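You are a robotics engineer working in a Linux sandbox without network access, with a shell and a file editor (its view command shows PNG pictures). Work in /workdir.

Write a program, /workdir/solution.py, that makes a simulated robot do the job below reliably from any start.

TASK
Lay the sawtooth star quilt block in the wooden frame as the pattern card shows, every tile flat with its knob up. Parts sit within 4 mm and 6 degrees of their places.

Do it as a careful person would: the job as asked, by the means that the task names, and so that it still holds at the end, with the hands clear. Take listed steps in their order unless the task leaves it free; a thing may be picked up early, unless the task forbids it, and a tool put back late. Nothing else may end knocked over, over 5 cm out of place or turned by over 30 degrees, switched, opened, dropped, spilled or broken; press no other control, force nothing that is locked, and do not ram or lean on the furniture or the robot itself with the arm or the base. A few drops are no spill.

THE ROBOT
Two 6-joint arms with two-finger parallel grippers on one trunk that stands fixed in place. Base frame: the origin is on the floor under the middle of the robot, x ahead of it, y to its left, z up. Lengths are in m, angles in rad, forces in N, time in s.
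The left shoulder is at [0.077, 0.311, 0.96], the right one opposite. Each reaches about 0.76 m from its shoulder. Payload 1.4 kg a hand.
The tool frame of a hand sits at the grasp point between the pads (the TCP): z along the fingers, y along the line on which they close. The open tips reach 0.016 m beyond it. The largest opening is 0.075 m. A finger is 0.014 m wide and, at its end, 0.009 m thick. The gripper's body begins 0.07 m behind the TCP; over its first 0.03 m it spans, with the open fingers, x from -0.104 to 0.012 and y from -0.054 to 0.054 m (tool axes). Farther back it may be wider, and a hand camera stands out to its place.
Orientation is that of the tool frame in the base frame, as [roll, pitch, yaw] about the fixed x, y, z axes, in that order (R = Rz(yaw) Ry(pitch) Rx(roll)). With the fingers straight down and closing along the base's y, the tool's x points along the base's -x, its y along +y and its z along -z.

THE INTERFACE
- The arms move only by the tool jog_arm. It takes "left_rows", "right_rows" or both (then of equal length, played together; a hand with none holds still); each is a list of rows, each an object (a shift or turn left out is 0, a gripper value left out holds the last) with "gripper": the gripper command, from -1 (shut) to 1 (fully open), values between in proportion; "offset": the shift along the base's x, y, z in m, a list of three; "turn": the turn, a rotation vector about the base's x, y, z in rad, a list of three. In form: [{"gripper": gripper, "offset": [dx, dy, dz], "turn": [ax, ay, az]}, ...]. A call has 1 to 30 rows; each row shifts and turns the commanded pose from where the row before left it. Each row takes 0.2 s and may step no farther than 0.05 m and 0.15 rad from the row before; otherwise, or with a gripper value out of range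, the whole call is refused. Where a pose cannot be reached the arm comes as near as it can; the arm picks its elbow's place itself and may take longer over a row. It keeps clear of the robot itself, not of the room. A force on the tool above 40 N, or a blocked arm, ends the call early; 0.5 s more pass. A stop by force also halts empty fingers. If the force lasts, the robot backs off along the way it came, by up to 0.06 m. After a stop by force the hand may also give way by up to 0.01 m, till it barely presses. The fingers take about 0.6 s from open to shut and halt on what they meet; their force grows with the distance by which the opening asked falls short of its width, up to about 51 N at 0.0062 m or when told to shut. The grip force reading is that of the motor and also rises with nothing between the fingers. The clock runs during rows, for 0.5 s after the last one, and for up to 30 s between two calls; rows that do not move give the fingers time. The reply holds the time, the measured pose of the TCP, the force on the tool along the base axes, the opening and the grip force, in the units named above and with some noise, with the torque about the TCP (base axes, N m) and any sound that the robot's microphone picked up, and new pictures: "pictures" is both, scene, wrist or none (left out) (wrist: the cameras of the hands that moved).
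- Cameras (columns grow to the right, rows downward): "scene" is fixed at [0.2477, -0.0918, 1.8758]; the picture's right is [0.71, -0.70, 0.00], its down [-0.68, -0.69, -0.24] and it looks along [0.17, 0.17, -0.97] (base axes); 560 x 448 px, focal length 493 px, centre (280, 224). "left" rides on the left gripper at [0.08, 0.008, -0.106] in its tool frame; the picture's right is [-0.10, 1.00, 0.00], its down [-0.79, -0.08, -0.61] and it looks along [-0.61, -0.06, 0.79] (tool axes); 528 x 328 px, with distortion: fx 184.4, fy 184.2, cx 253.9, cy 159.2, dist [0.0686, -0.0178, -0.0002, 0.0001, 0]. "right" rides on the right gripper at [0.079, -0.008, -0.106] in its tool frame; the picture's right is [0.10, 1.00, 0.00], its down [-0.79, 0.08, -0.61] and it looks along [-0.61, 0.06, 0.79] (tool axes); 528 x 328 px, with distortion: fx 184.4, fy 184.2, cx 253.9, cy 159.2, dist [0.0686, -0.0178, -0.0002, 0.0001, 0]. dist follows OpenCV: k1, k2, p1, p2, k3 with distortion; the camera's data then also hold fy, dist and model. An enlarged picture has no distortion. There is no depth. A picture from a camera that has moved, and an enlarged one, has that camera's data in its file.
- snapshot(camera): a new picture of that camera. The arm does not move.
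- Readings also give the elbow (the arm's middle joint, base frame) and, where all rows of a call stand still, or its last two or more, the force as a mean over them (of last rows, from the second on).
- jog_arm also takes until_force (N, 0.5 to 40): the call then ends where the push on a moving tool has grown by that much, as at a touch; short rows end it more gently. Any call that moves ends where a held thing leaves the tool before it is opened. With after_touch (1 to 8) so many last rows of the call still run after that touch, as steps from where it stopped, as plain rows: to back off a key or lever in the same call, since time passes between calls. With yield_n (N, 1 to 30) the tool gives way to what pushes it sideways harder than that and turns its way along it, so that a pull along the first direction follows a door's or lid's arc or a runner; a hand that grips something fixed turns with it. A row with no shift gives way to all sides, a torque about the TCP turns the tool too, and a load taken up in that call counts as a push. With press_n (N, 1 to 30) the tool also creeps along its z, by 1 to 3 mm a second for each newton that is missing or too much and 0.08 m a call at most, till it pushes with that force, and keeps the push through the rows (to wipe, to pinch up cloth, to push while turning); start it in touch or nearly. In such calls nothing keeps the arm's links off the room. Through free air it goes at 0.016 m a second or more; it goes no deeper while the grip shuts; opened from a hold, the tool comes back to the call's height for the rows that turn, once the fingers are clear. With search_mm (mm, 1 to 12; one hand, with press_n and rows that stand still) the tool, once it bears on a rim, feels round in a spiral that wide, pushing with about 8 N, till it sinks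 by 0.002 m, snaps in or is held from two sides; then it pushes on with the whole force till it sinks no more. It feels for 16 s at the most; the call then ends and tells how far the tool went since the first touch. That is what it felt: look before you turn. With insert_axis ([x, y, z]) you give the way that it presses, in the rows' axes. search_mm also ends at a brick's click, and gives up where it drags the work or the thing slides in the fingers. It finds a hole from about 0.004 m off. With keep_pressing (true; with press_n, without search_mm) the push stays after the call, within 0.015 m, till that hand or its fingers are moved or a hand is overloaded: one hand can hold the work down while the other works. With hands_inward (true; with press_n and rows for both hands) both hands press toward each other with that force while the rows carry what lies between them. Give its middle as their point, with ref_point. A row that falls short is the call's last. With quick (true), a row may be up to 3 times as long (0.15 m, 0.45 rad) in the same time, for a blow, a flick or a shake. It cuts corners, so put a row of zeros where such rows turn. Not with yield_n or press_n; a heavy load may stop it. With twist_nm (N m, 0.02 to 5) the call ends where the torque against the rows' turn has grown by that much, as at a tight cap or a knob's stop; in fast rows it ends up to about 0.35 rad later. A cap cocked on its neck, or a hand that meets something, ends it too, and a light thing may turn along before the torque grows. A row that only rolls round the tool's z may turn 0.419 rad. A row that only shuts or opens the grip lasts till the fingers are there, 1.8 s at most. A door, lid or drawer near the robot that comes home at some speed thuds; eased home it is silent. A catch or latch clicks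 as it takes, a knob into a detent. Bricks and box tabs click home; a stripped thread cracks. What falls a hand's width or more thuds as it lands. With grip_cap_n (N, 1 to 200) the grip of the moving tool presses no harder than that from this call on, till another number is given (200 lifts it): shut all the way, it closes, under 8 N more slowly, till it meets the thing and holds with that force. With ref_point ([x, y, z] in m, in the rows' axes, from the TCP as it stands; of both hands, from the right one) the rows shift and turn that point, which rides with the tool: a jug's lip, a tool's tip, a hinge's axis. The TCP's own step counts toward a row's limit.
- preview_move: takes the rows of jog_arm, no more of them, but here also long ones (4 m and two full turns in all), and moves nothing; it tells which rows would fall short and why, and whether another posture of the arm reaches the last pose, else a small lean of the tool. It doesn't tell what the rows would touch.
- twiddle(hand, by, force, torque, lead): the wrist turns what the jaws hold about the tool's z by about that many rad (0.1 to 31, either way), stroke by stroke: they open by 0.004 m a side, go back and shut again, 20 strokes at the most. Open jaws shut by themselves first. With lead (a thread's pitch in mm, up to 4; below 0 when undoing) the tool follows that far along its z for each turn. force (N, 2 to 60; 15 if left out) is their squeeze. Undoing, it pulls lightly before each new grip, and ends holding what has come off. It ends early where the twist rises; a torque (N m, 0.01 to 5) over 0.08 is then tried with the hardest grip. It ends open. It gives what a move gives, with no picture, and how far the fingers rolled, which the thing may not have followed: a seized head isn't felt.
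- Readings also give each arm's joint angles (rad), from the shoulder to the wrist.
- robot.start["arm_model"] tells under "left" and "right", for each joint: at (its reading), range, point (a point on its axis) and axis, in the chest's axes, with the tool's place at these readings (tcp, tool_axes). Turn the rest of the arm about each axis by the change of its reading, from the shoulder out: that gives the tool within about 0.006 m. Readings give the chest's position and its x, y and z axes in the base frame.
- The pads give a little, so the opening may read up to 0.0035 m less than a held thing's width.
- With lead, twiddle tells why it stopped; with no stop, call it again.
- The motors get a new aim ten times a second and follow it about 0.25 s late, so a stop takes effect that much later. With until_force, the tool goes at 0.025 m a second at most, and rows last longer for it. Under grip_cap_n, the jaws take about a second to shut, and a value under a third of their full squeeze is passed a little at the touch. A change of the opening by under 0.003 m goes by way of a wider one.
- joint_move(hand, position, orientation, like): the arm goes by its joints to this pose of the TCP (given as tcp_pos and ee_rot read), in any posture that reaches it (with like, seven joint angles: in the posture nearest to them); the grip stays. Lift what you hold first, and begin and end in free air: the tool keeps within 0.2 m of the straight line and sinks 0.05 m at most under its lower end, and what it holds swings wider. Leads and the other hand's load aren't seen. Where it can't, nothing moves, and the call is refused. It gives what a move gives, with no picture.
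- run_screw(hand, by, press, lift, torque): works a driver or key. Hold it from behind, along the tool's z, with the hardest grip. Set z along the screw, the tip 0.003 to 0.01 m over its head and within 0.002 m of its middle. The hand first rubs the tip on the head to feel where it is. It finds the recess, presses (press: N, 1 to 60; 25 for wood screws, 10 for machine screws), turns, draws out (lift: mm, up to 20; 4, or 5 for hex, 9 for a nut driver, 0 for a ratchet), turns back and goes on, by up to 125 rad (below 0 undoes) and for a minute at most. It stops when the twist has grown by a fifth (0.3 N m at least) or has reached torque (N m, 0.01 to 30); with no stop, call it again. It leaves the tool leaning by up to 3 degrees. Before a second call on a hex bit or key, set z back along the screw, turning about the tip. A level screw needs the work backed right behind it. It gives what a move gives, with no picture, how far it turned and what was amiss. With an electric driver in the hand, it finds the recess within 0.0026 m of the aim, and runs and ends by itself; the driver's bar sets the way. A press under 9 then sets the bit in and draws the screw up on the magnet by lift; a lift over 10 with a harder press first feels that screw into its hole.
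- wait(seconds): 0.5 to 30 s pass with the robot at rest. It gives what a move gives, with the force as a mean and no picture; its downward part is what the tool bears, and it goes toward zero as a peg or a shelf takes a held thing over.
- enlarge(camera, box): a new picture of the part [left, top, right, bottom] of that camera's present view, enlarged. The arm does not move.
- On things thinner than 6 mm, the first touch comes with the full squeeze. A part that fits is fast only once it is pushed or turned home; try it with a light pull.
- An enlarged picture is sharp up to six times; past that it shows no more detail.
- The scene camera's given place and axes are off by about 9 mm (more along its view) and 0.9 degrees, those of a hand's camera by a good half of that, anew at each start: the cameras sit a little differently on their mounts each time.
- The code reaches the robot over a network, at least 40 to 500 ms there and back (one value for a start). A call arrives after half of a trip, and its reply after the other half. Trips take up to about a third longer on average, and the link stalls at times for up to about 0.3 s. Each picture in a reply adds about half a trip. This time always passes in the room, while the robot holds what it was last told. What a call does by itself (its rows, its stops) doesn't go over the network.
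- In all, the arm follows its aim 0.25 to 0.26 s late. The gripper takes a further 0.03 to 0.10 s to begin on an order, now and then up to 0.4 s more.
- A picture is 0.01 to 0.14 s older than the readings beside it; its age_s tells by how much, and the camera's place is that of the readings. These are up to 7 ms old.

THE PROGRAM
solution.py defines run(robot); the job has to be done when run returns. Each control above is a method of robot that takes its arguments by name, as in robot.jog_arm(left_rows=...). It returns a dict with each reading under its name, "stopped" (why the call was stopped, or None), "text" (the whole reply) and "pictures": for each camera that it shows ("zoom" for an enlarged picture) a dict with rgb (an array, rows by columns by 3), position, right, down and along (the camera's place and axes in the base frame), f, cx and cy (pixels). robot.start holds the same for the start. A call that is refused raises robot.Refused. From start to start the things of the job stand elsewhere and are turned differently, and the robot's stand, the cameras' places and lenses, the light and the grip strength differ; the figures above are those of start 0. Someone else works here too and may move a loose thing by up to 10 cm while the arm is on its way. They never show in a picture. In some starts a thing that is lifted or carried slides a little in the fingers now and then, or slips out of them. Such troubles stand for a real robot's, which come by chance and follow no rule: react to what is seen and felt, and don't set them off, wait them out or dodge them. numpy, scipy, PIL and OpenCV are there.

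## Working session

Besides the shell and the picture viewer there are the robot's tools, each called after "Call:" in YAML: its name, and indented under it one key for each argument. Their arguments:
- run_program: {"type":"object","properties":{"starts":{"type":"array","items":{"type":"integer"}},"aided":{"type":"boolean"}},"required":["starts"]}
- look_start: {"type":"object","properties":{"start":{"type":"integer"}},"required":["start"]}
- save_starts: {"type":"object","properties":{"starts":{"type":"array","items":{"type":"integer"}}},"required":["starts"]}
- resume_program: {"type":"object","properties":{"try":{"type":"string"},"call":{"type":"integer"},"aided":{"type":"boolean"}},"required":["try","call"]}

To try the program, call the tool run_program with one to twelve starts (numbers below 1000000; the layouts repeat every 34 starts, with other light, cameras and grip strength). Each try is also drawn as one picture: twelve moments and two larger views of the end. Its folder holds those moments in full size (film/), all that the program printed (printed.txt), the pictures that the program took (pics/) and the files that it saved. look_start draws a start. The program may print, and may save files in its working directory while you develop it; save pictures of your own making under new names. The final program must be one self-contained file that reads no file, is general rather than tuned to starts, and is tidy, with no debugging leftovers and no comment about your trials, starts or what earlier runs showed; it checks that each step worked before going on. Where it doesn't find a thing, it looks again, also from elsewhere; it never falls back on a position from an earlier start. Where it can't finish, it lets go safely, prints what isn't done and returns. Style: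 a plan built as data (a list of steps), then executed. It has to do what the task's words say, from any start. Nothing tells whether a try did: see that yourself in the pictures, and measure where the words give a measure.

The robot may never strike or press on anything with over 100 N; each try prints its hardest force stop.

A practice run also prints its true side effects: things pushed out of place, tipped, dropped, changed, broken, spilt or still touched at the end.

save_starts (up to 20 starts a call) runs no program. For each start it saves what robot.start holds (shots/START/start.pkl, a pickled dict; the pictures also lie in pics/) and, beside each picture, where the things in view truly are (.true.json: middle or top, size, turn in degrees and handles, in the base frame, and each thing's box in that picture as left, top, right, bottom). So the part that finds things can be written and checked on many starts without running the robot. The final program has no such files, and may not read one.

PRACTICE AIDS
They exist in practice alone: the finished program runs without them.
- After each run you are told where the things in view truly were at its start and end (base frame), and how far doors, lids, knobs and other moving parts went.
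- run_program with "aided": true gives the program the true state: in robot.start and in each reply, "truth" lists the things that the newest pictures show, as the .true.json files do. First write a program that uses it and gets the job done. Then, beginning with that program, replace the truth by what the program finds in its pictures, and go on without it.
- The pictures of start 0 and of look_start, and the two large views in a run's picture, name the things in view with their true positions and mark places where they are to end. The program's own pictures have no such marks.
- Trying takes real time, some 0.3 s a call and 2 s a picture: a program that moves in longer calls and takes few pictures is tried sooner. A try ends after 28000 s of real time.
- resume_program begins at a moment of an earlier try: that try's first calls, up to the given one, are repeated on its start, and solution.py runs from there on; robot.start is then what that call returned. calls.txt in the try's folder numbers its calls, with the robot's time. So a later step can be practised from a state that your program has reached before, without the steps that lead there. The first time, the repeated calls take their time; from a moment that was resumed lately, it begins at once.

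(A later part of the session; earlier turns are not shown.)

View /workdir/v/a.png

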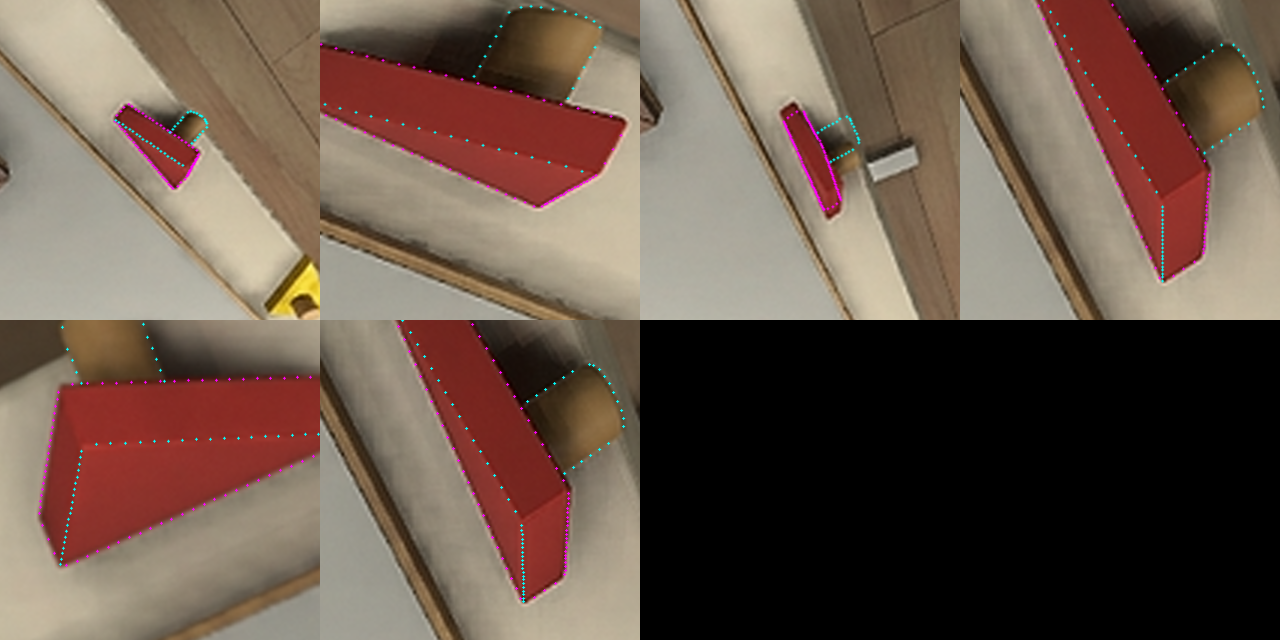

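```bash
cd /workdir && ls && wc -l src/* && cat src/a_geometry.py src/b_things.py
```

```text
L.py
P19.pkl
R.py
__pycache__
ana1.py
ana2.py
ana3.py
bodymap.npz
build.py
cal.pkl
chk.py
debug.py
dev.py
e1.py
e2.py
e3.py
e4.py
e5.py
e6.py
e8a.py
exp.txt
exp_hand.txt
fallback_026.py
ff_009_start0.pkl
ff_009_start3.pkl
ff_009_start5.pkl
ff_009_start7.pkl
ff_009_start9.pkl
ffits.pkl
final.py
geo1.py
geo2.py
ins.py
judge.pkl
kin.npy
kin0.py
mont.py
o1.txt
o2.txt
pics
plan_sim.py
plot.py
quilt.py
rim.npy
runs
seg.py
sh.py
shots
solution.py
src
src_ctx10a
src_ctx3
src_ctx4
src_ctx5
src_ctx7
src_ctx8
src_ctx9
start0
sub.py
t1.py
t10.py
t11.py
t12.py
t13.py
t14.py
t15.py
t16.py
t17.py
t18.py
t2.py
t20.py
t21.py
t22.py
t23.py
t24.py
t25.py
t26.py
t27.py
t28.py
t29.py
t3.py
t30.py
t31.py
t32.py
t33.py
t34.py
t35.py
t36.py
t37.py
t38.py
t39.py
t3b.py
t4.py
t40.py
t41.py
t42.py
t43.py
t44.py
t45.py
t46.py
t47.py
t48.py
t49.py
t5.py
t50.py
t51.py
t52.py
t53.py
t54.py
t55.py
t56.py
t57.py
t58.py
t59.py
t6.py
t60.py
t61.py
t62.py
t63.py
t64.py
t65.py
t66.py
t67.py
t68.py
t69.py
t7.py
t70.py
t71.py
t72.py
t73.py
t74.py
t75.py
t8.py
t9.py
tfits.pkl
tips.pkl
truth.py
v
   81 src/a_geometry.py
  220 src/b_things.py
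  329 src/c_vision.py
  404 src/d_arm.py
  177 src/e_routes.py
  698 src/f_job.py
    2 src/g_dev.py
 1911 total
"""Lay the sawtooth star quilt block in its frame, as the pattern card shows.

The hand cameras do all the measuring: edge models of the frame and the tiles are fitted
to their pictures, so that hand, tile and frame are known relative to one another.
Poses are 4 x 4 matrices in the base frame; lengths are in m and angles in rad.
"""
from contextlib import contextmanager, suppress
from dataclasses import dataclass
from itertools import count, product

import cv2
import numpy as np
from scipy.linalg import block_diag
from scipy.optimize import minimize
from scipy.spatial.transform import Rotation

inv, norm = np.linalg.inv, np.linalg.norm
UP = np.array([0.0, 0.0, 1.0])


import sys; sys.path.insert(0, "/workdir"); from debug import dbg, record, save  #D


class Trouble(Exception):
    """A step did not work."""


# ---------------------------------------------------------------- poses

def make_pose(turn=(0, 0, 0), shift=(0, 0, 0)):
    """The pose with this rotation vector and this position."""
    pose = np.eye(4)
    pose[:3, :3] = cv2.Rodrigues(np.array(turn, float))[0]
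    pose[:3, 3] = shift
    return pose


def flat_pose(place, yaw=0.0):
    return make_pose((0, 0, yaw), place)


def apply(pose, points):
    return np.asarray(points) @ pose[:3, :3].T + pose[:3, 3]


def nudged(pose, step):
    """The pose turned about its own origin by step[:3] and shifted by step[3:]."""
    moved = make_pose(step[:3]) @ pose
    moved[:3, 3] = pose[:3, 3] + step[3:]
    return moved


def raised(pose, height):
    return make_pose(shift=(0, 0, height)) @ pose


def difference(pose, origin):
    """The step that nudges origin into pose."""
    turn = Rotation.from_matrix(pose[:3, :3] @ origin[:3, :3].T).as_rotvec()
    return np.r_[turn, pose[:3, 3] - origin[:3, 3]]


def yaw_of(pose):
    return np.arctan2(pose[1, 0] - pose[0, 1], pose[0, 0] + pose[1, 1])


def tilt_of(pose):
    return np.arccos(np.clip(pose[2, 2], -1, 1))


def apart(pose, other):
    """The level distance between two poses."""
    return norm(pose[:2, 3] - other[:2, 3])


def ring(number):
    """Level unit vectors all round."""
    angles = np.arange(number) * 2 * np.pi / number
    return np.c_[np.cos(angles), np.sin(angles), np.zeros(number)]


# ---------------------------------------------------------------- the things

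# The frame's origin is the middle of its underside; a tile's is under its knob.
FRAME_OUTER, FRAME_INNER, PLATE_HALF = 0.108, 0.091, 0.0445
FLOOR_TOP, FRAME_TOP = 0.006, 0.015
PETAL_TIP, PETAL_WAIST, PETAL_HALF, DISC_RADIUS = 0.04115, 0.0265, 0.005, 0.0169
TILE_THICK, KNOB_TOP, KNOB_RADIUS = 0.009, 0.024, 0.00595
ROUNDING, KNOB_ROUNDING = 0.0008, 0.0016
OUTLINES = {
    "square": np.array([[-1, -1], [1, -1], [1, 1], [-1, 1]]) * 0.02213,
    "small": (np.array([[0, 0], [1, 0], [0, 1]]) - (1 - 0.5 ** 0.5)) * 0.0435,
    "large": (np.array([[-1, 0], [1, 0], [0, 1]]) - [0, 2 ** 0.5 - 1]) * 0.0441,
}
KIND_OF = {"green": "square", "red": "small", "yellow": "small", "blue": "large"}
CARD_BLOCK = 0.208      # the width of the block's picture on the card
CHANNEL = (PLATE_HALF + FRAME_INNER) / 2


@dataclass(eq=False)
class Tile:
    """A loose tile."""
    colour: str
    pose: np.ndarray
    caught: bool = False    # whether it has not come along when drawn inward from here

    @property
    def kind(self):
        return KIND_OF[self.colour]

    def bodies(self):
        return [apply(self.pose, body) for body in (tile_body(self.kind), knob_body())]


@dataclass(eq=False)
class Slot:
    """A place in the block. All poses are in the frame's axes."""
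    kind: str
    pose: np.ndarray
    snug: np.ndarray = None     # the push from there that leaves the next tiles most room
    colour: str = None
    laid: np.ndarray = None     # the pose of the tile that lies there
    moves: int = 0              # how many have been spent on filling it

    def turns(self):
        """The poses in which a tile fits."""
        number = 4 if self.kind == "square" else 1
        return [self.pose @ flat_pose((0, 0, 0), quarter * np.pi / 2) for quarter in range(number)]

    def error(self, pose):
        return min((difference(pose, right) for right in self.turns()), key=norm)


def block_slots():
    """The sixteen slots, in the order of laying: corners, star points, large triangles."""
    inset = -OUTLINES["small"][0, 0] + 0.0011
    point = np.array([PLATE_HALF + inset, CHANNEL - OUTLINES["square"][2, 0] - inset + 0.0004])
    large = FRAME_INNER + OUTLINES["large"][0, 1] - 0.0013
    far_side = [("square", (CHANNEL, CHANNEL), 0, (0.0017, 0.0017)),
                ("small", point, -90, (-0.0012, 0.0026)),
                ("small", point * [1, -1], 0, (-0.0012, -0.0026)),
                ("large", (large, 0), 90, (0, 0))]
    sides = [flat_pose((0, 0, 0), quarter * np.pi / 2) for quarter in range(4)]
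    return [Slot(kind, side @ flat_pose((*place, FLOOR_TOP), np.radians(yaw)), apply(side, (*snug, 0)))
            for kind, place, yaw, snug in far_side for side in sides]


def square_outline(half, middle=(0, 0, 0)):
    return np.sign(OUTLINES["square"]) * half + np.asarray(middle)[:2]


def underside(kind, pose):
    """The lower corners of a tile at this pose."""
    return apply(pose, tile_sides(kind)[0])


def tipped(pose):
    """Whether a tile at this pose has tipped over."""
    return tilt_of(pose) > 0.9


def gap(outline, other):
    """How far two convex outlines are apart; below zero, how far they overlap."""
    widest = -np.inf
    for first, second in ((outline, other), (other, outline)):
        sides = np.roll(first, -1, 0) - first
        outs = sides[:, ::-1] * [1, -1] / norm(sides, axis=1)[:, None]
        widest = max(widest, ((second[None] - first[:, None]) * outs[:, None]).sum(2).min(1).max())
    return widest


def prism(outline, bottom, top):
    return np.vstack([np.c_[outline, np.full(len(outline), z)] for z in (bottom, top)])


def tile_body(kind):
    return prism(OUTLINES[kind], 0, TILE_THICK)


def knob_body():
    return prism(ring(16)[:, :2] * KNOB_RADIUS, TILE_THICK, KNOB_TOP)


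# What a picture shows across an edge, going outward: any step, the first step after a plain face,
# a colour that fades to darker or paler, the end of a colour, or the same but good for a rough fit only.
STEP, FACE_ENDS, FADES, COLOUR_ENDS, ROUGH = range(5)


def edge(start, end, outward, number, mark):
    """Samples of a straight edge, one a row: point, tangent, outward direction and mark."""
    start, end = np.asarray(start, float), np.asarray(end, float)
    points = start + (end - start) * ((np.arange(number) + 1) / (number + 1))[:, None]
    return np.c_[points, np.tile(np.r_[end - start, outward, mark], (number, 1))]


def rounded(rows, first, second, eye, radius=ROUNDING):
    """Move the samples of an edge between two faces to where eye sees it, since it is rounded."""
    axis = rows[:, :3] - radius * (first + second) / (1 + first @ second)
    rays = eye - axis
    outline = (rays @ first > 0) != (rays @ second > 0)
    normals = np.where(outline[:, None], np.cross(rows[:, 3:6], rays), first + second)
    normals *= (np.sign(normals @ (first + second)) / norm(normals, axis=1))[:, None]
    return np.c_[axis + radius * normals, rows[:, 3:]]


def circle(radius, height, number, mark):
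    """Samples of a level circle, seen from outside: its middle is outward."""
    outs = ring(number)
    return np.c_[outs * radius + UP * height, np.cross(UP, outs), -outs, np.full(number, mark)]


def frame_edges(eye):
    """The frame's edges that can be seen from eye; its colour is "pale"."""
    rows = [circle(DISC_RADIUS, FRAME_TOP, 24, STEP)]
    for out in ring(4):
        def side(half, z, outward, number, mark):
            middle, along = out * half + UP * z, np.cross(UP, out) * half
            return edge(middle - along, middle + along, outward, number, mark)

        rows.append(side(PLATE_HALF, FRAME_TOP, out, 24, COLOUR_ENDS))
        for half, wall in ((FRAME_INNER, -out), (FRAME_OUTER, out)):
            wall_seen = (eye - half * out) @ wall > 0
            rows += [rounded(side(half, FRAME_TOP, wall, 36, FACE_ENDS), wall, UP, eye),
                     side(half, FLOOR_TOP if wall_seen else FRAME_TOP, -wall, 36, ROUGH)]
    return np.vstack([*rows, PETALS])


PETALS = np.vstack([edge(out * PETAL_WAIST + across * PETAL_HALF + UP * FRAME_TOP,
                         out * PETAL_TIP + UP * FRAME_TOP, -across, 3, COLOUR_ENDS)
                    for out in ring(16) for across in (np.cross(UP, out), np.cross(out, UP))])


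def tile_sides(kind):
    """A tile's lower corners, the sides that start at them and their outward normals."""
    corners = tile_body(kind)[:len(OUTLINES[kind])]
    sides = np.roll(corners, -1, 0) - corners
    return corners, sides, np.cross(sides, UP) / norm(sides, axis=1)[:, None]


def tipped_poses(kind):
    """The poses in which a tile that has tipped over rests: on a side, upright or leaning on its knob."""
    corners, _, outs = tile_sides(kind)
    turned = [make_pose(np.cross(UP, out) * np.arctan2(KNOB_TOP - TILE_THICK, -overhang))
              for corner, out in zip(corners, outs) for overhang in (0, corner @ out - KNOB_RADIUS)]
    return [raised(pose, -apply(pose, tile_body(kind))[:, 2].min()) for pose in turned]


def tile_edges(kind, eye, sunk=False):
    """A tile's edges that can be seen from eye.

    Of a tile that is sunk in the frame only the top and the knob count; its sides are in shadow."""
    corners, sides, outs = tile_sides(kind)
    facing = ((eye - corners) * outs).sum(1) / norm(eye)
    top, rows = UP * TILE_THICK, []
    for i, (corner, side, out) in enumerate(zip(corners, sides, outs)):
        def rim(level, normal, outward, mark):
            samples = edge(corner + level, corner + side + level, outward, round(norm(side) / 0.0022), mark)
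            return rounded(samples, out, normal, eye)

        seen = facing[i] > 0
        if sunk:
            rows += [rim(top, UP, out, mark) for mark in ([FADES] if seen else [FADES, ROUGH])]
            continue
        for level, normal in ((top, UP), (0, -UP)):
            face = (eye - level) @ normal / norm(eye)
            if seen != (face > 0):
                rows.append(rim(level, normal, normal if seen else out, COLOUR_ENDS))
            elif facing[i] > 0.12 and face > 0.025:
                rows.append(rim(level, normal, out, STEP))
        if seen != (facing[i - 1] > 0):
            upright = edge(corner, corner + top, -side if seen else sides[i - 1], 3, COLOUR_ENDS)
            rows.append(rounded(upright, out, outs[i - 1], eye))
    rows, knob = np.vstack(rows), knob_edges(eye)
    on_top = knob[:, :3] + (knob[:, :3] - eye) * ((knob[:, 2:3] - TILE_THICK) / (eye[2] - knob[:, 2:3]))
    overlapping = (((on_top[:, None] - corners) * outs).sum(2) < -0.001).all(1)
    knob[overlapping, 9] = COLOUR_ENDS
    if eye[2] < TILE_THICK:
        return np.vstack([rows, knob[~overlapping]])
    return np.vstack([rows[~behind_knob(rows[:, :3], eye)], knob])


def knob_edges(eye):
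    """The outline of a tile's knob as seen from eye."""
    toward = np.r_[eye[:2], 0] / norm(eye[:2])
    foot, head = circle(KNOB_RADIUS, TILE_THICK, 20, STEP), circle(KNOB_RADIUS, KNOB_TOP, 20, STEP)
    head = head[head[:, :3] @ toward * (eye[2] - KNOB_TOP) < 0]
    rows = [foot[foot[:, :3] @ toward > 0], *(rounded(row[None], -row[6:9], UP, eye, KNOB_ROUNDING) for row in head)]
    for across in (np.cross(UP, toward), np.cross(toward, UP)):
        line = across * KNOB_RADIUS + UP * [[TILE_THICK], [KNOB_TOP - KNOB_ROUNDING]]
        rows.append(edge(*line, -across, 7, STEP))
    return np.vstack(rows)


def behind_knob(points, eye):
    """Which points of a tile its own knob hides from eye."""
    rays = eye - points
    nearest = -(points[:, :2] * rays[:, :2]).sum(1) / (rays[:, :2] ** 2).sum(1)
    spots = points + rays * np.clip(nearest, 0, (KNOB_TOP - points[:, 2]) / rays[:, 2])[:, None]
    return norm(spots[:, :2], axis=1) < KNOB_RADIUS + 0.001
```

```bash
cd /workdir && cat src/c_vision.py
```

```text
# ---------------------------------------------------------------- pictures

def colour_measure(rgb, name):
    """How much each pixel is of a tile colour (0 to 1), or how white, or pale: white and not brown."""
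    if name == "white":
        return rgb.min(-1) / 100
    if name == "pale":
        return rgb.min(-1) / 100 - np.clip(rgb @ [16, -32, 16] / (rgb.sum(-1) + 30), 0, 0.7)
    r, g, b = np.moveaxis(rgb / (rgb.max(-1, keepdims=True) + 12), -1, 0)
    if name == "blue":
        excess = (np.minimum(b - r, 2 * (b - g)) - 0.22) / 0.24
    elif name == "green":
        excess = (np.minimum(g - r, g - b) - 0.14) / 0.16
    elif name == "red":
        excess = (r - g - abs(g - b) - 0.35) / 0.24
    else:
        excess = (g - b - np.maximum(r - g, 2 * (g - r)) - 0.29) / 0.24
    return np.clip(excess + 0.5, 0, 1)


class View:
    """An undistorted picture, its camera's pose and the parts of it that are hidden."""

    def __init__(self, picture, camera, hand=None):
        self.rgb = cv2.GaussianBlur(picture["rgb"].astype(np.float32), (0, 0), 0.7)
        self.f = picture["f"]
        self.centre = np.array([picture["cx"], picture["cy"]]) - 0.5
        self.camera, self.hand = camera, hand
        self.hidden = np.zeros(self.rgb.shape[:2], np.uint8)
        self.measures = {}

    def measure(self, name):
        if name not in self.measures:
            self.measures[name] = colour_measure(self.rgb, name).astype(np.float32)
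        return self.measures[name]

    def local(self, points):
        return (np.asarray(points) - self.camera[:3, 3]) @ self.camera[:3, :3]

    def eye(self, pose):
        """The camera's place in the axes of a pose."""
        return apply(inv(pose), self.camera[:3, 3])

    def project(self, points):
        local = self.local(points)
        return local[..., :2] / np.maximum(local[..., 2:], 0.01) * self.f + self.centre

    def on_level(self, pixel, height):
        """Where a pixel's ray meets the level plane at this height."""
        ray = self.camera[:3, :3] @ np.r_[(pixel - self.centre) / self.f, 1]
        return self.camera[:3, 3] + ray * (height - self.camera[2, 3]) / min(ray[2], -1e-3)

    def sample(self, image, pixels, outside=0):
        return cv2.remap(image, pixels.astype(np.float32), None, cv2.INTER_LINEAR,
                         borderValue=[outside] * 3)

    def sees(self, pixels):
        """Which pixels of a two-dimensional array are in the picture and not hidden."""
        return self.sample(self.hidden, pixels, 255) == 0

    def covering(self, bodies):
        """The hidden parts together with these convex bodies."""
        hidden = self.hidden.copy()
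        for body in bodies:
            fill(hidden, self.project(body), 255, 2)
        return hidden


def fill(image, pixels, value, margin=0):
    """Paint the convex hull of the pixels."""
    hull = cv2.convexHull(np.round(np.clip(pixels, -9000, 9000) * 16).astype(np.int32))
    cv2.fillConvexPoly(image, hull, value, shift=4)
    if margin:
        cv2.polylines(image, [hull], True, value, 2 * margin, shift=4)


def across_edges(view, pose, edges):
    """The pixels of an edge model's samples and their outward normals in the picture."""
    pixels = view.project(apply(pose, edges[:, :3]))
    tangents = view.project(apply(pose, edges[:, :3] + 1e-3 * edges[:, 3:6])) - pixels
    outward = view.project(apply(pose, edges[:, :3] + 1e-3 * edges[:, 6:9])) - pixels
    normals = tangents[:, ::-1] * [1, -1] / (norm(tangents, axis=1)[:, None] + 1e-12)
    return pixels, normals * np.where((normals * outward).sum(1) < 0, -1, 1)[:, None]


def find_edges(view, pose, edges, reach, colour, hidden, fine):
    """Search across each sample of an edge model for the kind of edge that its mark names.

    A fine search ends on the steepest step of the picture itself, which no threshold shifts.
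    Gives the visible samples, their normals, the pixels found and which were found."""
    pixels, normals = across_edges(view, pose, edges)
    offsets = np.arange(-reach - 1.5, reach + 1.6, 0.5)
    lines = pixels[:, None] + normals[:, None] * offsets[:, None]
    clear = view.sample(hidden, lines, 255) == 0
    visible = clear[:, len(offsets) // 2]
    rgb, measure = view.sample(view.rgb, lines), view.sample(view.measure(colour), lines)
    steps = norm(rgb[:, :-4] - rgb[:, 4:], axis=2) / 60
    vivid = (2 * rgb.max(2) - rgb.min(2)) / 90
    fading, fall = vivid[:, :-4] - vivid[:, 4:], measure[:, :-4] - measure[:, 4:]
    rows, marks = np.arange(len(edges)), edges[:, 9].astype(int)
    signs = np.stack([steps, steps, fading, fall, fall])[marks, rows] * (clear[:, :-4] & clear[:, 4:])
    sharp = np.where(marks[:, None] == FADES, signs, steps) if fine else signs
    before, peak, after = sharp[:, :-2], sharp[:, 1:-1], sharp[:, 2:]
    offsets, signs = offsets[3:-3], signs[:, 1:-1]
    peaks = (peak >= before) & (peak > after) & (signs > np.maximum(0.3 * signs.max(1, keepdims=True), 0.12))
    strengths = signs * (1 - 0.4 * (offsets / reach) ** 2)
    scores = peaks * np.where(marks[:, None] == FACE_ENDS, reach + 1 - offsets, strengths)
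    best = scores.argmax(1)
    shifts = 0.25 * (before - after) / np.minimum(before - 2 * peak + after, -1e-6)
    found = scores[rows, best] > 0
    targets = pixels + normals * (found * (offsets[best] + shifts[rows, best]))[:, None]
    return edges[visible, :3], normals[visible], targets[visible], found[visible]


@dataclass
class Fit:
    pose: np.ndarray
    support: float          # the share of the visible edge samples that the picture bears out
    samples: int
    information: np.ndarray


def fit_model(view, pose, edges_from, colour, reach, slack, hidden=None):
    """Fit an edge model's pose, coarse to fine. slack: how far it may be off, by axis."""
    hidden = view.hidden if hidden is None else hidden
    guess, stiffness = pose, np.diag(1 / np.square(slack))
    stages = [(reach * share, False) for share in (1, 0.7, 0.5, 0.3, 0.15) if reach * share > 3.5]
    for reach, fine in stages + [(3.5, False), (3.5, True), (2.5, True), (1.5, True), (1.5, True)]:
        reach = round(reach * 2) / 2
        edges = edges_from(view.eye(pose))
        edges = edges[edges[:, 9] <= COLOUR_ENDS if fine else edges[:, 9] >= COLOUR_ENDS]
        points, normals, targets, found = find_edges(view, pose, edges, reach, colour, hidden, fine)
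        if found.sum() < 12:
            return Fit(pose, 0.0, 0, stiffness)
        scale = reach / 4
        for _ in range(4):
            world = apply(pose, points)
            local = view.local(world)
            errors = ((view.project(world) - targets) * normals).sum(1)
            slopes = np.c_[normals, -(normals * local[:, :2]).sum(1) / local[:, 2]]
            slopes = slopes * view.f / local[:, 2:] @ view.camera[:3, :3].T
            jacobian = np.c_[np.cross(world - pose[:3, 3], slopes), slopes]
            weights = found / (scale ** 2 + errors ** 2) / 4
            information = jacobian.T * weights @ jacobian
            pull = jacobian.T @ (weights * errors) + stiffness @ difference(pose, guess)
            pose = nudged(pose, -np.linalg.solve(information + stiffness, pull))
    return Fit(pose, float(np.mean(found & (abs(errors) < 0.8))), len(points), information)


def slack_of(tilt, yaw, level, height):
    return np.array([tilt, tilt, yaw, level, level, height])


def fit_from_afar(view, guess, edges_from, colour, error, slack, hidden):
    """Fit a model from a guess that is off by about error, trying several starts."""
    reach = error * view.f / norm(view.local(guess[:3, 3]))
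    edges = edges_from(view.eye(guess))
    edges = edges[edges[:, 9] >= COLOUR_ENDS]
    pixels, outward = across_edges(view, guess, edges)
    spread = np.linspace(-reach, reach, 25)
    shifts = np.stack(np.meshgrid(spread, spread), -1).reshape(-1, 1, 2)
    soft = cv2.GaussianBlur(view.measure(colour), (0, 0), max(reach / 14, 1))
    falls = view.sample(soft, pixels + shifts - 3 * outward) - view.sample(soft, pixels + shifts + 3 * outward)
    scores = (falls * (view.sample(hidden, pixels + shifts, 255) == 0)).sum(1)
    shift = view.camera[:3, :2] @ shifts[scores.argmax(), 0] * view.local(guess[:3, 3])[2] / view.f
    shifted = nudged(guess, np.r_[0, 0, 0, shift])
    fits = [fit_model(view, start, edges_from, colour, max(reach * share, 4), slack, hidden)
            for start, share in ((shifted, 0.2), (shifted, 0.5), (guess, 0.3))]
    return max(fits, key=lambda fit: fit.support * fit.samples)


def fit_frame(view, guess, error, bodies=()):
    """The frame's pose; the bodies hide parts of it."""
    slack = slack_of(3 * error, 0.1, 2 * error, 2 * error)
    return fit_from_afar(view, guess, frame_edges, "pale", error, slack, view.covering(bodies))


def spot_frame(view, height):
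    """A rough pose of the frame, by the best match of its sunflower plate seen from above."""
    cell = 0.002
    template = np.zeros((240, 240), np.float32)
    fill(template, ring(4)[:, :2] @ [[1, 1], [-1, 1]] * PLATE_HALF / cell * 4 + 119.5, 1.0)
    cv2.circle(template, (120, 120), int(0.033 / cell * 4), 0.0, -1)
    xs, ys = np.arange(0.1, 0.9, cell), np.arange(-0.6, 0.6, cell)
    grid = np.stack([*np.meshgrid(xs, ys), np.full((len(ys), len(xs)), height + FRAME_TOP)], -1)
    pixels = view.project(grid)
    above = np.where(view.sees(pixels), view.sample(view.measure("white"), pixels), 0.9)
    best = (-np.inf, None)
    for yaw in np.arange(-45, 45, 7.5):
        turned = cv2.warpAffine(template, cv2.getRotationMatrix2D((119.5, 119.5), -yaw, 1), (240, 240))
        turned = cv2.resize(turned, (60, 60), interpolation=cv2.INTER_AREA)
        scores = cv2.matchTemplate(above.astype(np.float32), turned, cv2.TM_CCOEFF_NORMED)
        _, score, _, (i, j) = cv2.minMaxLoc(scores)
        if score > best[0]:
            best = (score, flat_pose((xs[i] + 29.5 * cell, ys[j] + 29.5 * cell, height), np.radians(yaw)))
    return best[1]


def tile_mask(view, body, pose, shape, origin=0, zoom=1):
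    """A tile's picture: 1 on its body, -1 on its knob, 0 elsewhere."""
    mask = np.zeros(shape, np.float32)
    parts = [(body, 1), (knob_body(), -1)]
    for part, value in parts if view.eye(pose)[2] > TILE_THICK else parts[::-1]:
        fill(mask, (view.project(apply(pose, part)) - origin) * zoom, value)
    return mask


def fit_tile(view, colour, guess, error, slack, hidden=None, sunk=False):
    """A tile's pose. Its support also counts the colour on it and the lack of it on its knob."""
    kind = KIND_OF[colour]
    reach = error * view.f / norm(view.local(guess[:3, 3]))
    fit = fit_model(view, guess, lambda eye: tile_edges(kind, eye, sunk), colour, reach, slack, hidden)
    if fit.samples:
        top_serves = sunk or view.eye(fit.pose)[2] > 2 * KNOB_TOP
        mask = tile_mask(view, prism(OUTLINES[kind], top_serves * TILE_THICK, TILE_THICK), fit.pose, view.hidden.shape)
        mask[(view.hidden if hidden is None else hidden) > 0] = 0
        coloured = view.measure(colour) > 0.5
        fit.support *= coloured[mask > 0].sum() / max((mask > 0).sum(), 1)
        fit.support *= 1 - coloured[mask < 0].sum() / max((mask < 0).sum(), 1)
    return fit


def fit_flat(view, colour, guess, error, hidden=None, sunk=False):
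    """The pose of a tile that lies in the same plane as the guess.

    A tile's own size tells its distance poorly, so the fit is slid along the line of sight into that plane."""
    fit = fit_tile(view, colour, guess, error, slack_of(1e-4, 0.1, 0.005, 0.005), hidden, sunk)
    top = apply(inv(guess) @ fit.pose, UP * TILE_THICK)
    sight = top - view.eye(guess)
    fit.pose[:3, 3] += guess[:3, :3] @ sight * (TILE_THICK - top[2]) / sight[2]
    return fit


def fit_loose(view, colour, guesses, error, slack, sunk):
    """The best fit of a loose tile. One that fits poorly may lie close behind a step, and so look sunk."""
    def best(top_only):
        fits = [fit_tile(view, colour, guess, error, slack, sunk=top_only) for guess in guesses]
        return max(fits, key=lambda fit: fit.support)

    if tipped(guesses[0]):
        return best(False)
    fit = best(sunk)
    if sunk or fit.support > 0.7:
        return fit
    top = best(True)
    top.support -= 0.1
    return top if top.support > fit.support else fit


def spot_tile(view, colour, place, within, sunk):
    """The best fit of a tile of this colour that lies near place: with its knob up or, failing that, tipped over."""
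    kind = KIND_OF[colour]
    depth, middle = view.local(place)[2], view.project(place)
    zoom = depth / view.f / 0.0016
    half, extra = 36, int(within / 0.0016)
    size = 2 * (half + extra) + 1
    pixels = (np.stack(np.meshgrid(*[np.arange(size)] * 2), -1) - half - extra) / zoom + middle
    patch = (2 * view.sample(view.measure(colour), pixels) - 1) * view.sees(pixels)

    def best(poses):
        guesses = []
        for pose in poses:
            mask = tile_mask(view, tile_body(kind), pose, (2 * half + 1,) * 2, middle - half / zoom, zoom)
            mask -= 0.5 * (cv2.dilate(abs(mask), np.ones((5, 5))) - abs(mask))
            _, score, _, corner = cv2.minMaxLoc(cv2.matchTemplate(patch, mask, cv2.TM_CCORR))
            shift = view.camera[:3, :2] @ (np.array(corner) - extra) * 0.0016
            guesses.append((score / norm(mask) * (0.95 if tilt_of(pose) > 0.1 else 1),
                            nudged(pose, np.r_[0, 0, 0, shift])))
        guesses.sort(key=lambda guess: -guess[0])
        return fit_loose(view, colour, [pose for _, pose in guesses[:10]], 0.006, slack_of(0.4, 0.5, 0.03, 0.025), sunk)

    turned = [flat_pose(place, yaw) for yaw in np.arange(6 if kind == "square" else 24) * np.pi / 12]
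    tilted = [nudged(pose, np.r_[tilt, 0, 0, 0]) for tilt in ring(6) * 0.42 for pose in turned]
    fit = best(turned + [pose for pose in tilted if view.eye(pose)[2] > 2 * KNOB_TOP])
    if fit.support > 0.7 and not tipped(fit.pose):
        return fit
    other = best([pose @ rest for pose in turned for rest in tipped_poses(kind)])
    other.support -= 0.1
    return other if other.support > fit.support else fit


def colour_patches(view, colour, height, hidden):
    """Where patches of a colour and of about a tile's size lie, taken to be at this height."""
    mask = ((view.measure(colour) > 0.5) & (hidden == 0)).astype(np.uint8)
    mask = cv2.morphologyEx(mask, cv2.MORPH_OPEN, np.ones((2, 2), np.uint8))
    _, _, stats, middles = cv2.connectedComponentsWithStats(mask)
    places = []
    for pixels, middle in zip(stats[1:, cv2.CC_STAT_AREA], middles[1:]):
        place = view.on_level(middle, height)
        if 0.00016 < pixels * (view.local(place)[2] / view.f) ** 2 < 0.008:
            places.append(place)
    return places


def many_coloured(view):
    """The outlines of the patches in which at least three of the tiles' colours meet."""
    masks = np.array([view.measure(colour) > 0.5 for colour in KIND_OF])
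    joined = cv2.morphologyEx(masks.any(0).astype(np.uint8), cv2.MORPH_CLOSE, np.ones((5, 5), np.uint8))
    outlines = []
    for contour in cv2.findContours(joined, cv2.RETR_EXTERNAL, cv2.CHAIN_APPROX_NONE)[0]:
        inside = cv2.drawContours(np.zeros_like(joined), [contour], 0, 1, -1) > 0
        if inside.sum() > 250 and (masks[:, inside].mean(1) > 0.05).sum() >= 3:
            outlines.append(cv2.convexHull(contour)[:, 0].astype(np.float32))
    return sorted(outlines, key=cv2.contourArea, reverse=True)


def read_block(view, outline, slots):
    """The card's pose (x up, z out of its face) and the colour it shows in each slot, or None."""
    corners = cv2.approxPolyDP(outline, 0.03 * cv2.arcLength(outline, True), True)[:, 0]
    if len(corners) != 4:
        return None
    corners = corners[::-1] if cv2.contourArea(corners, True) > 0 else corners
    block = np.c_[square_outline(CARD_BLOCK / 2), np.zeros(4)]
    lens = np.array([[view.f, 0, view.centre[0]], [0, view.f, view.centre[1]], [0, 0, 1]])
    _, turn, shift = cv2.solvePnP(block, corners.astype(float), lens, None, flags=cv2.SOLVEPNP_SQPNP)
    card = view.camera @ make_pose(turn, shift[:, 0])
    card = max((card @ flat_pose((0, 0, 0), quarter * np.pi / 2) for quarter in range(4)), key=lambda pose: pose[2, 0])
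    colours = []
    for slot in slots:
        spots = (slot.pose[:3, 3] + ring(12) * 0.0095) * [1, 1, 0] * CARD_BLOCK / (2 * FRAME_INNER)
        pixels = view.project(apply(card, spots))[None]
        shares = {colour: view.sample(view.measure(colour), pixels).mean()
                  for colour in KIND_OF if KIND_OF[colour] == slot.kind}
        colours.append(max(shares, key=shares.get))
        if shares[colours[-1]] < 0.5:
            return None
    return (card, colours) if all(colours.count(colour) == 4 for colour in KIND_OF) else None
```

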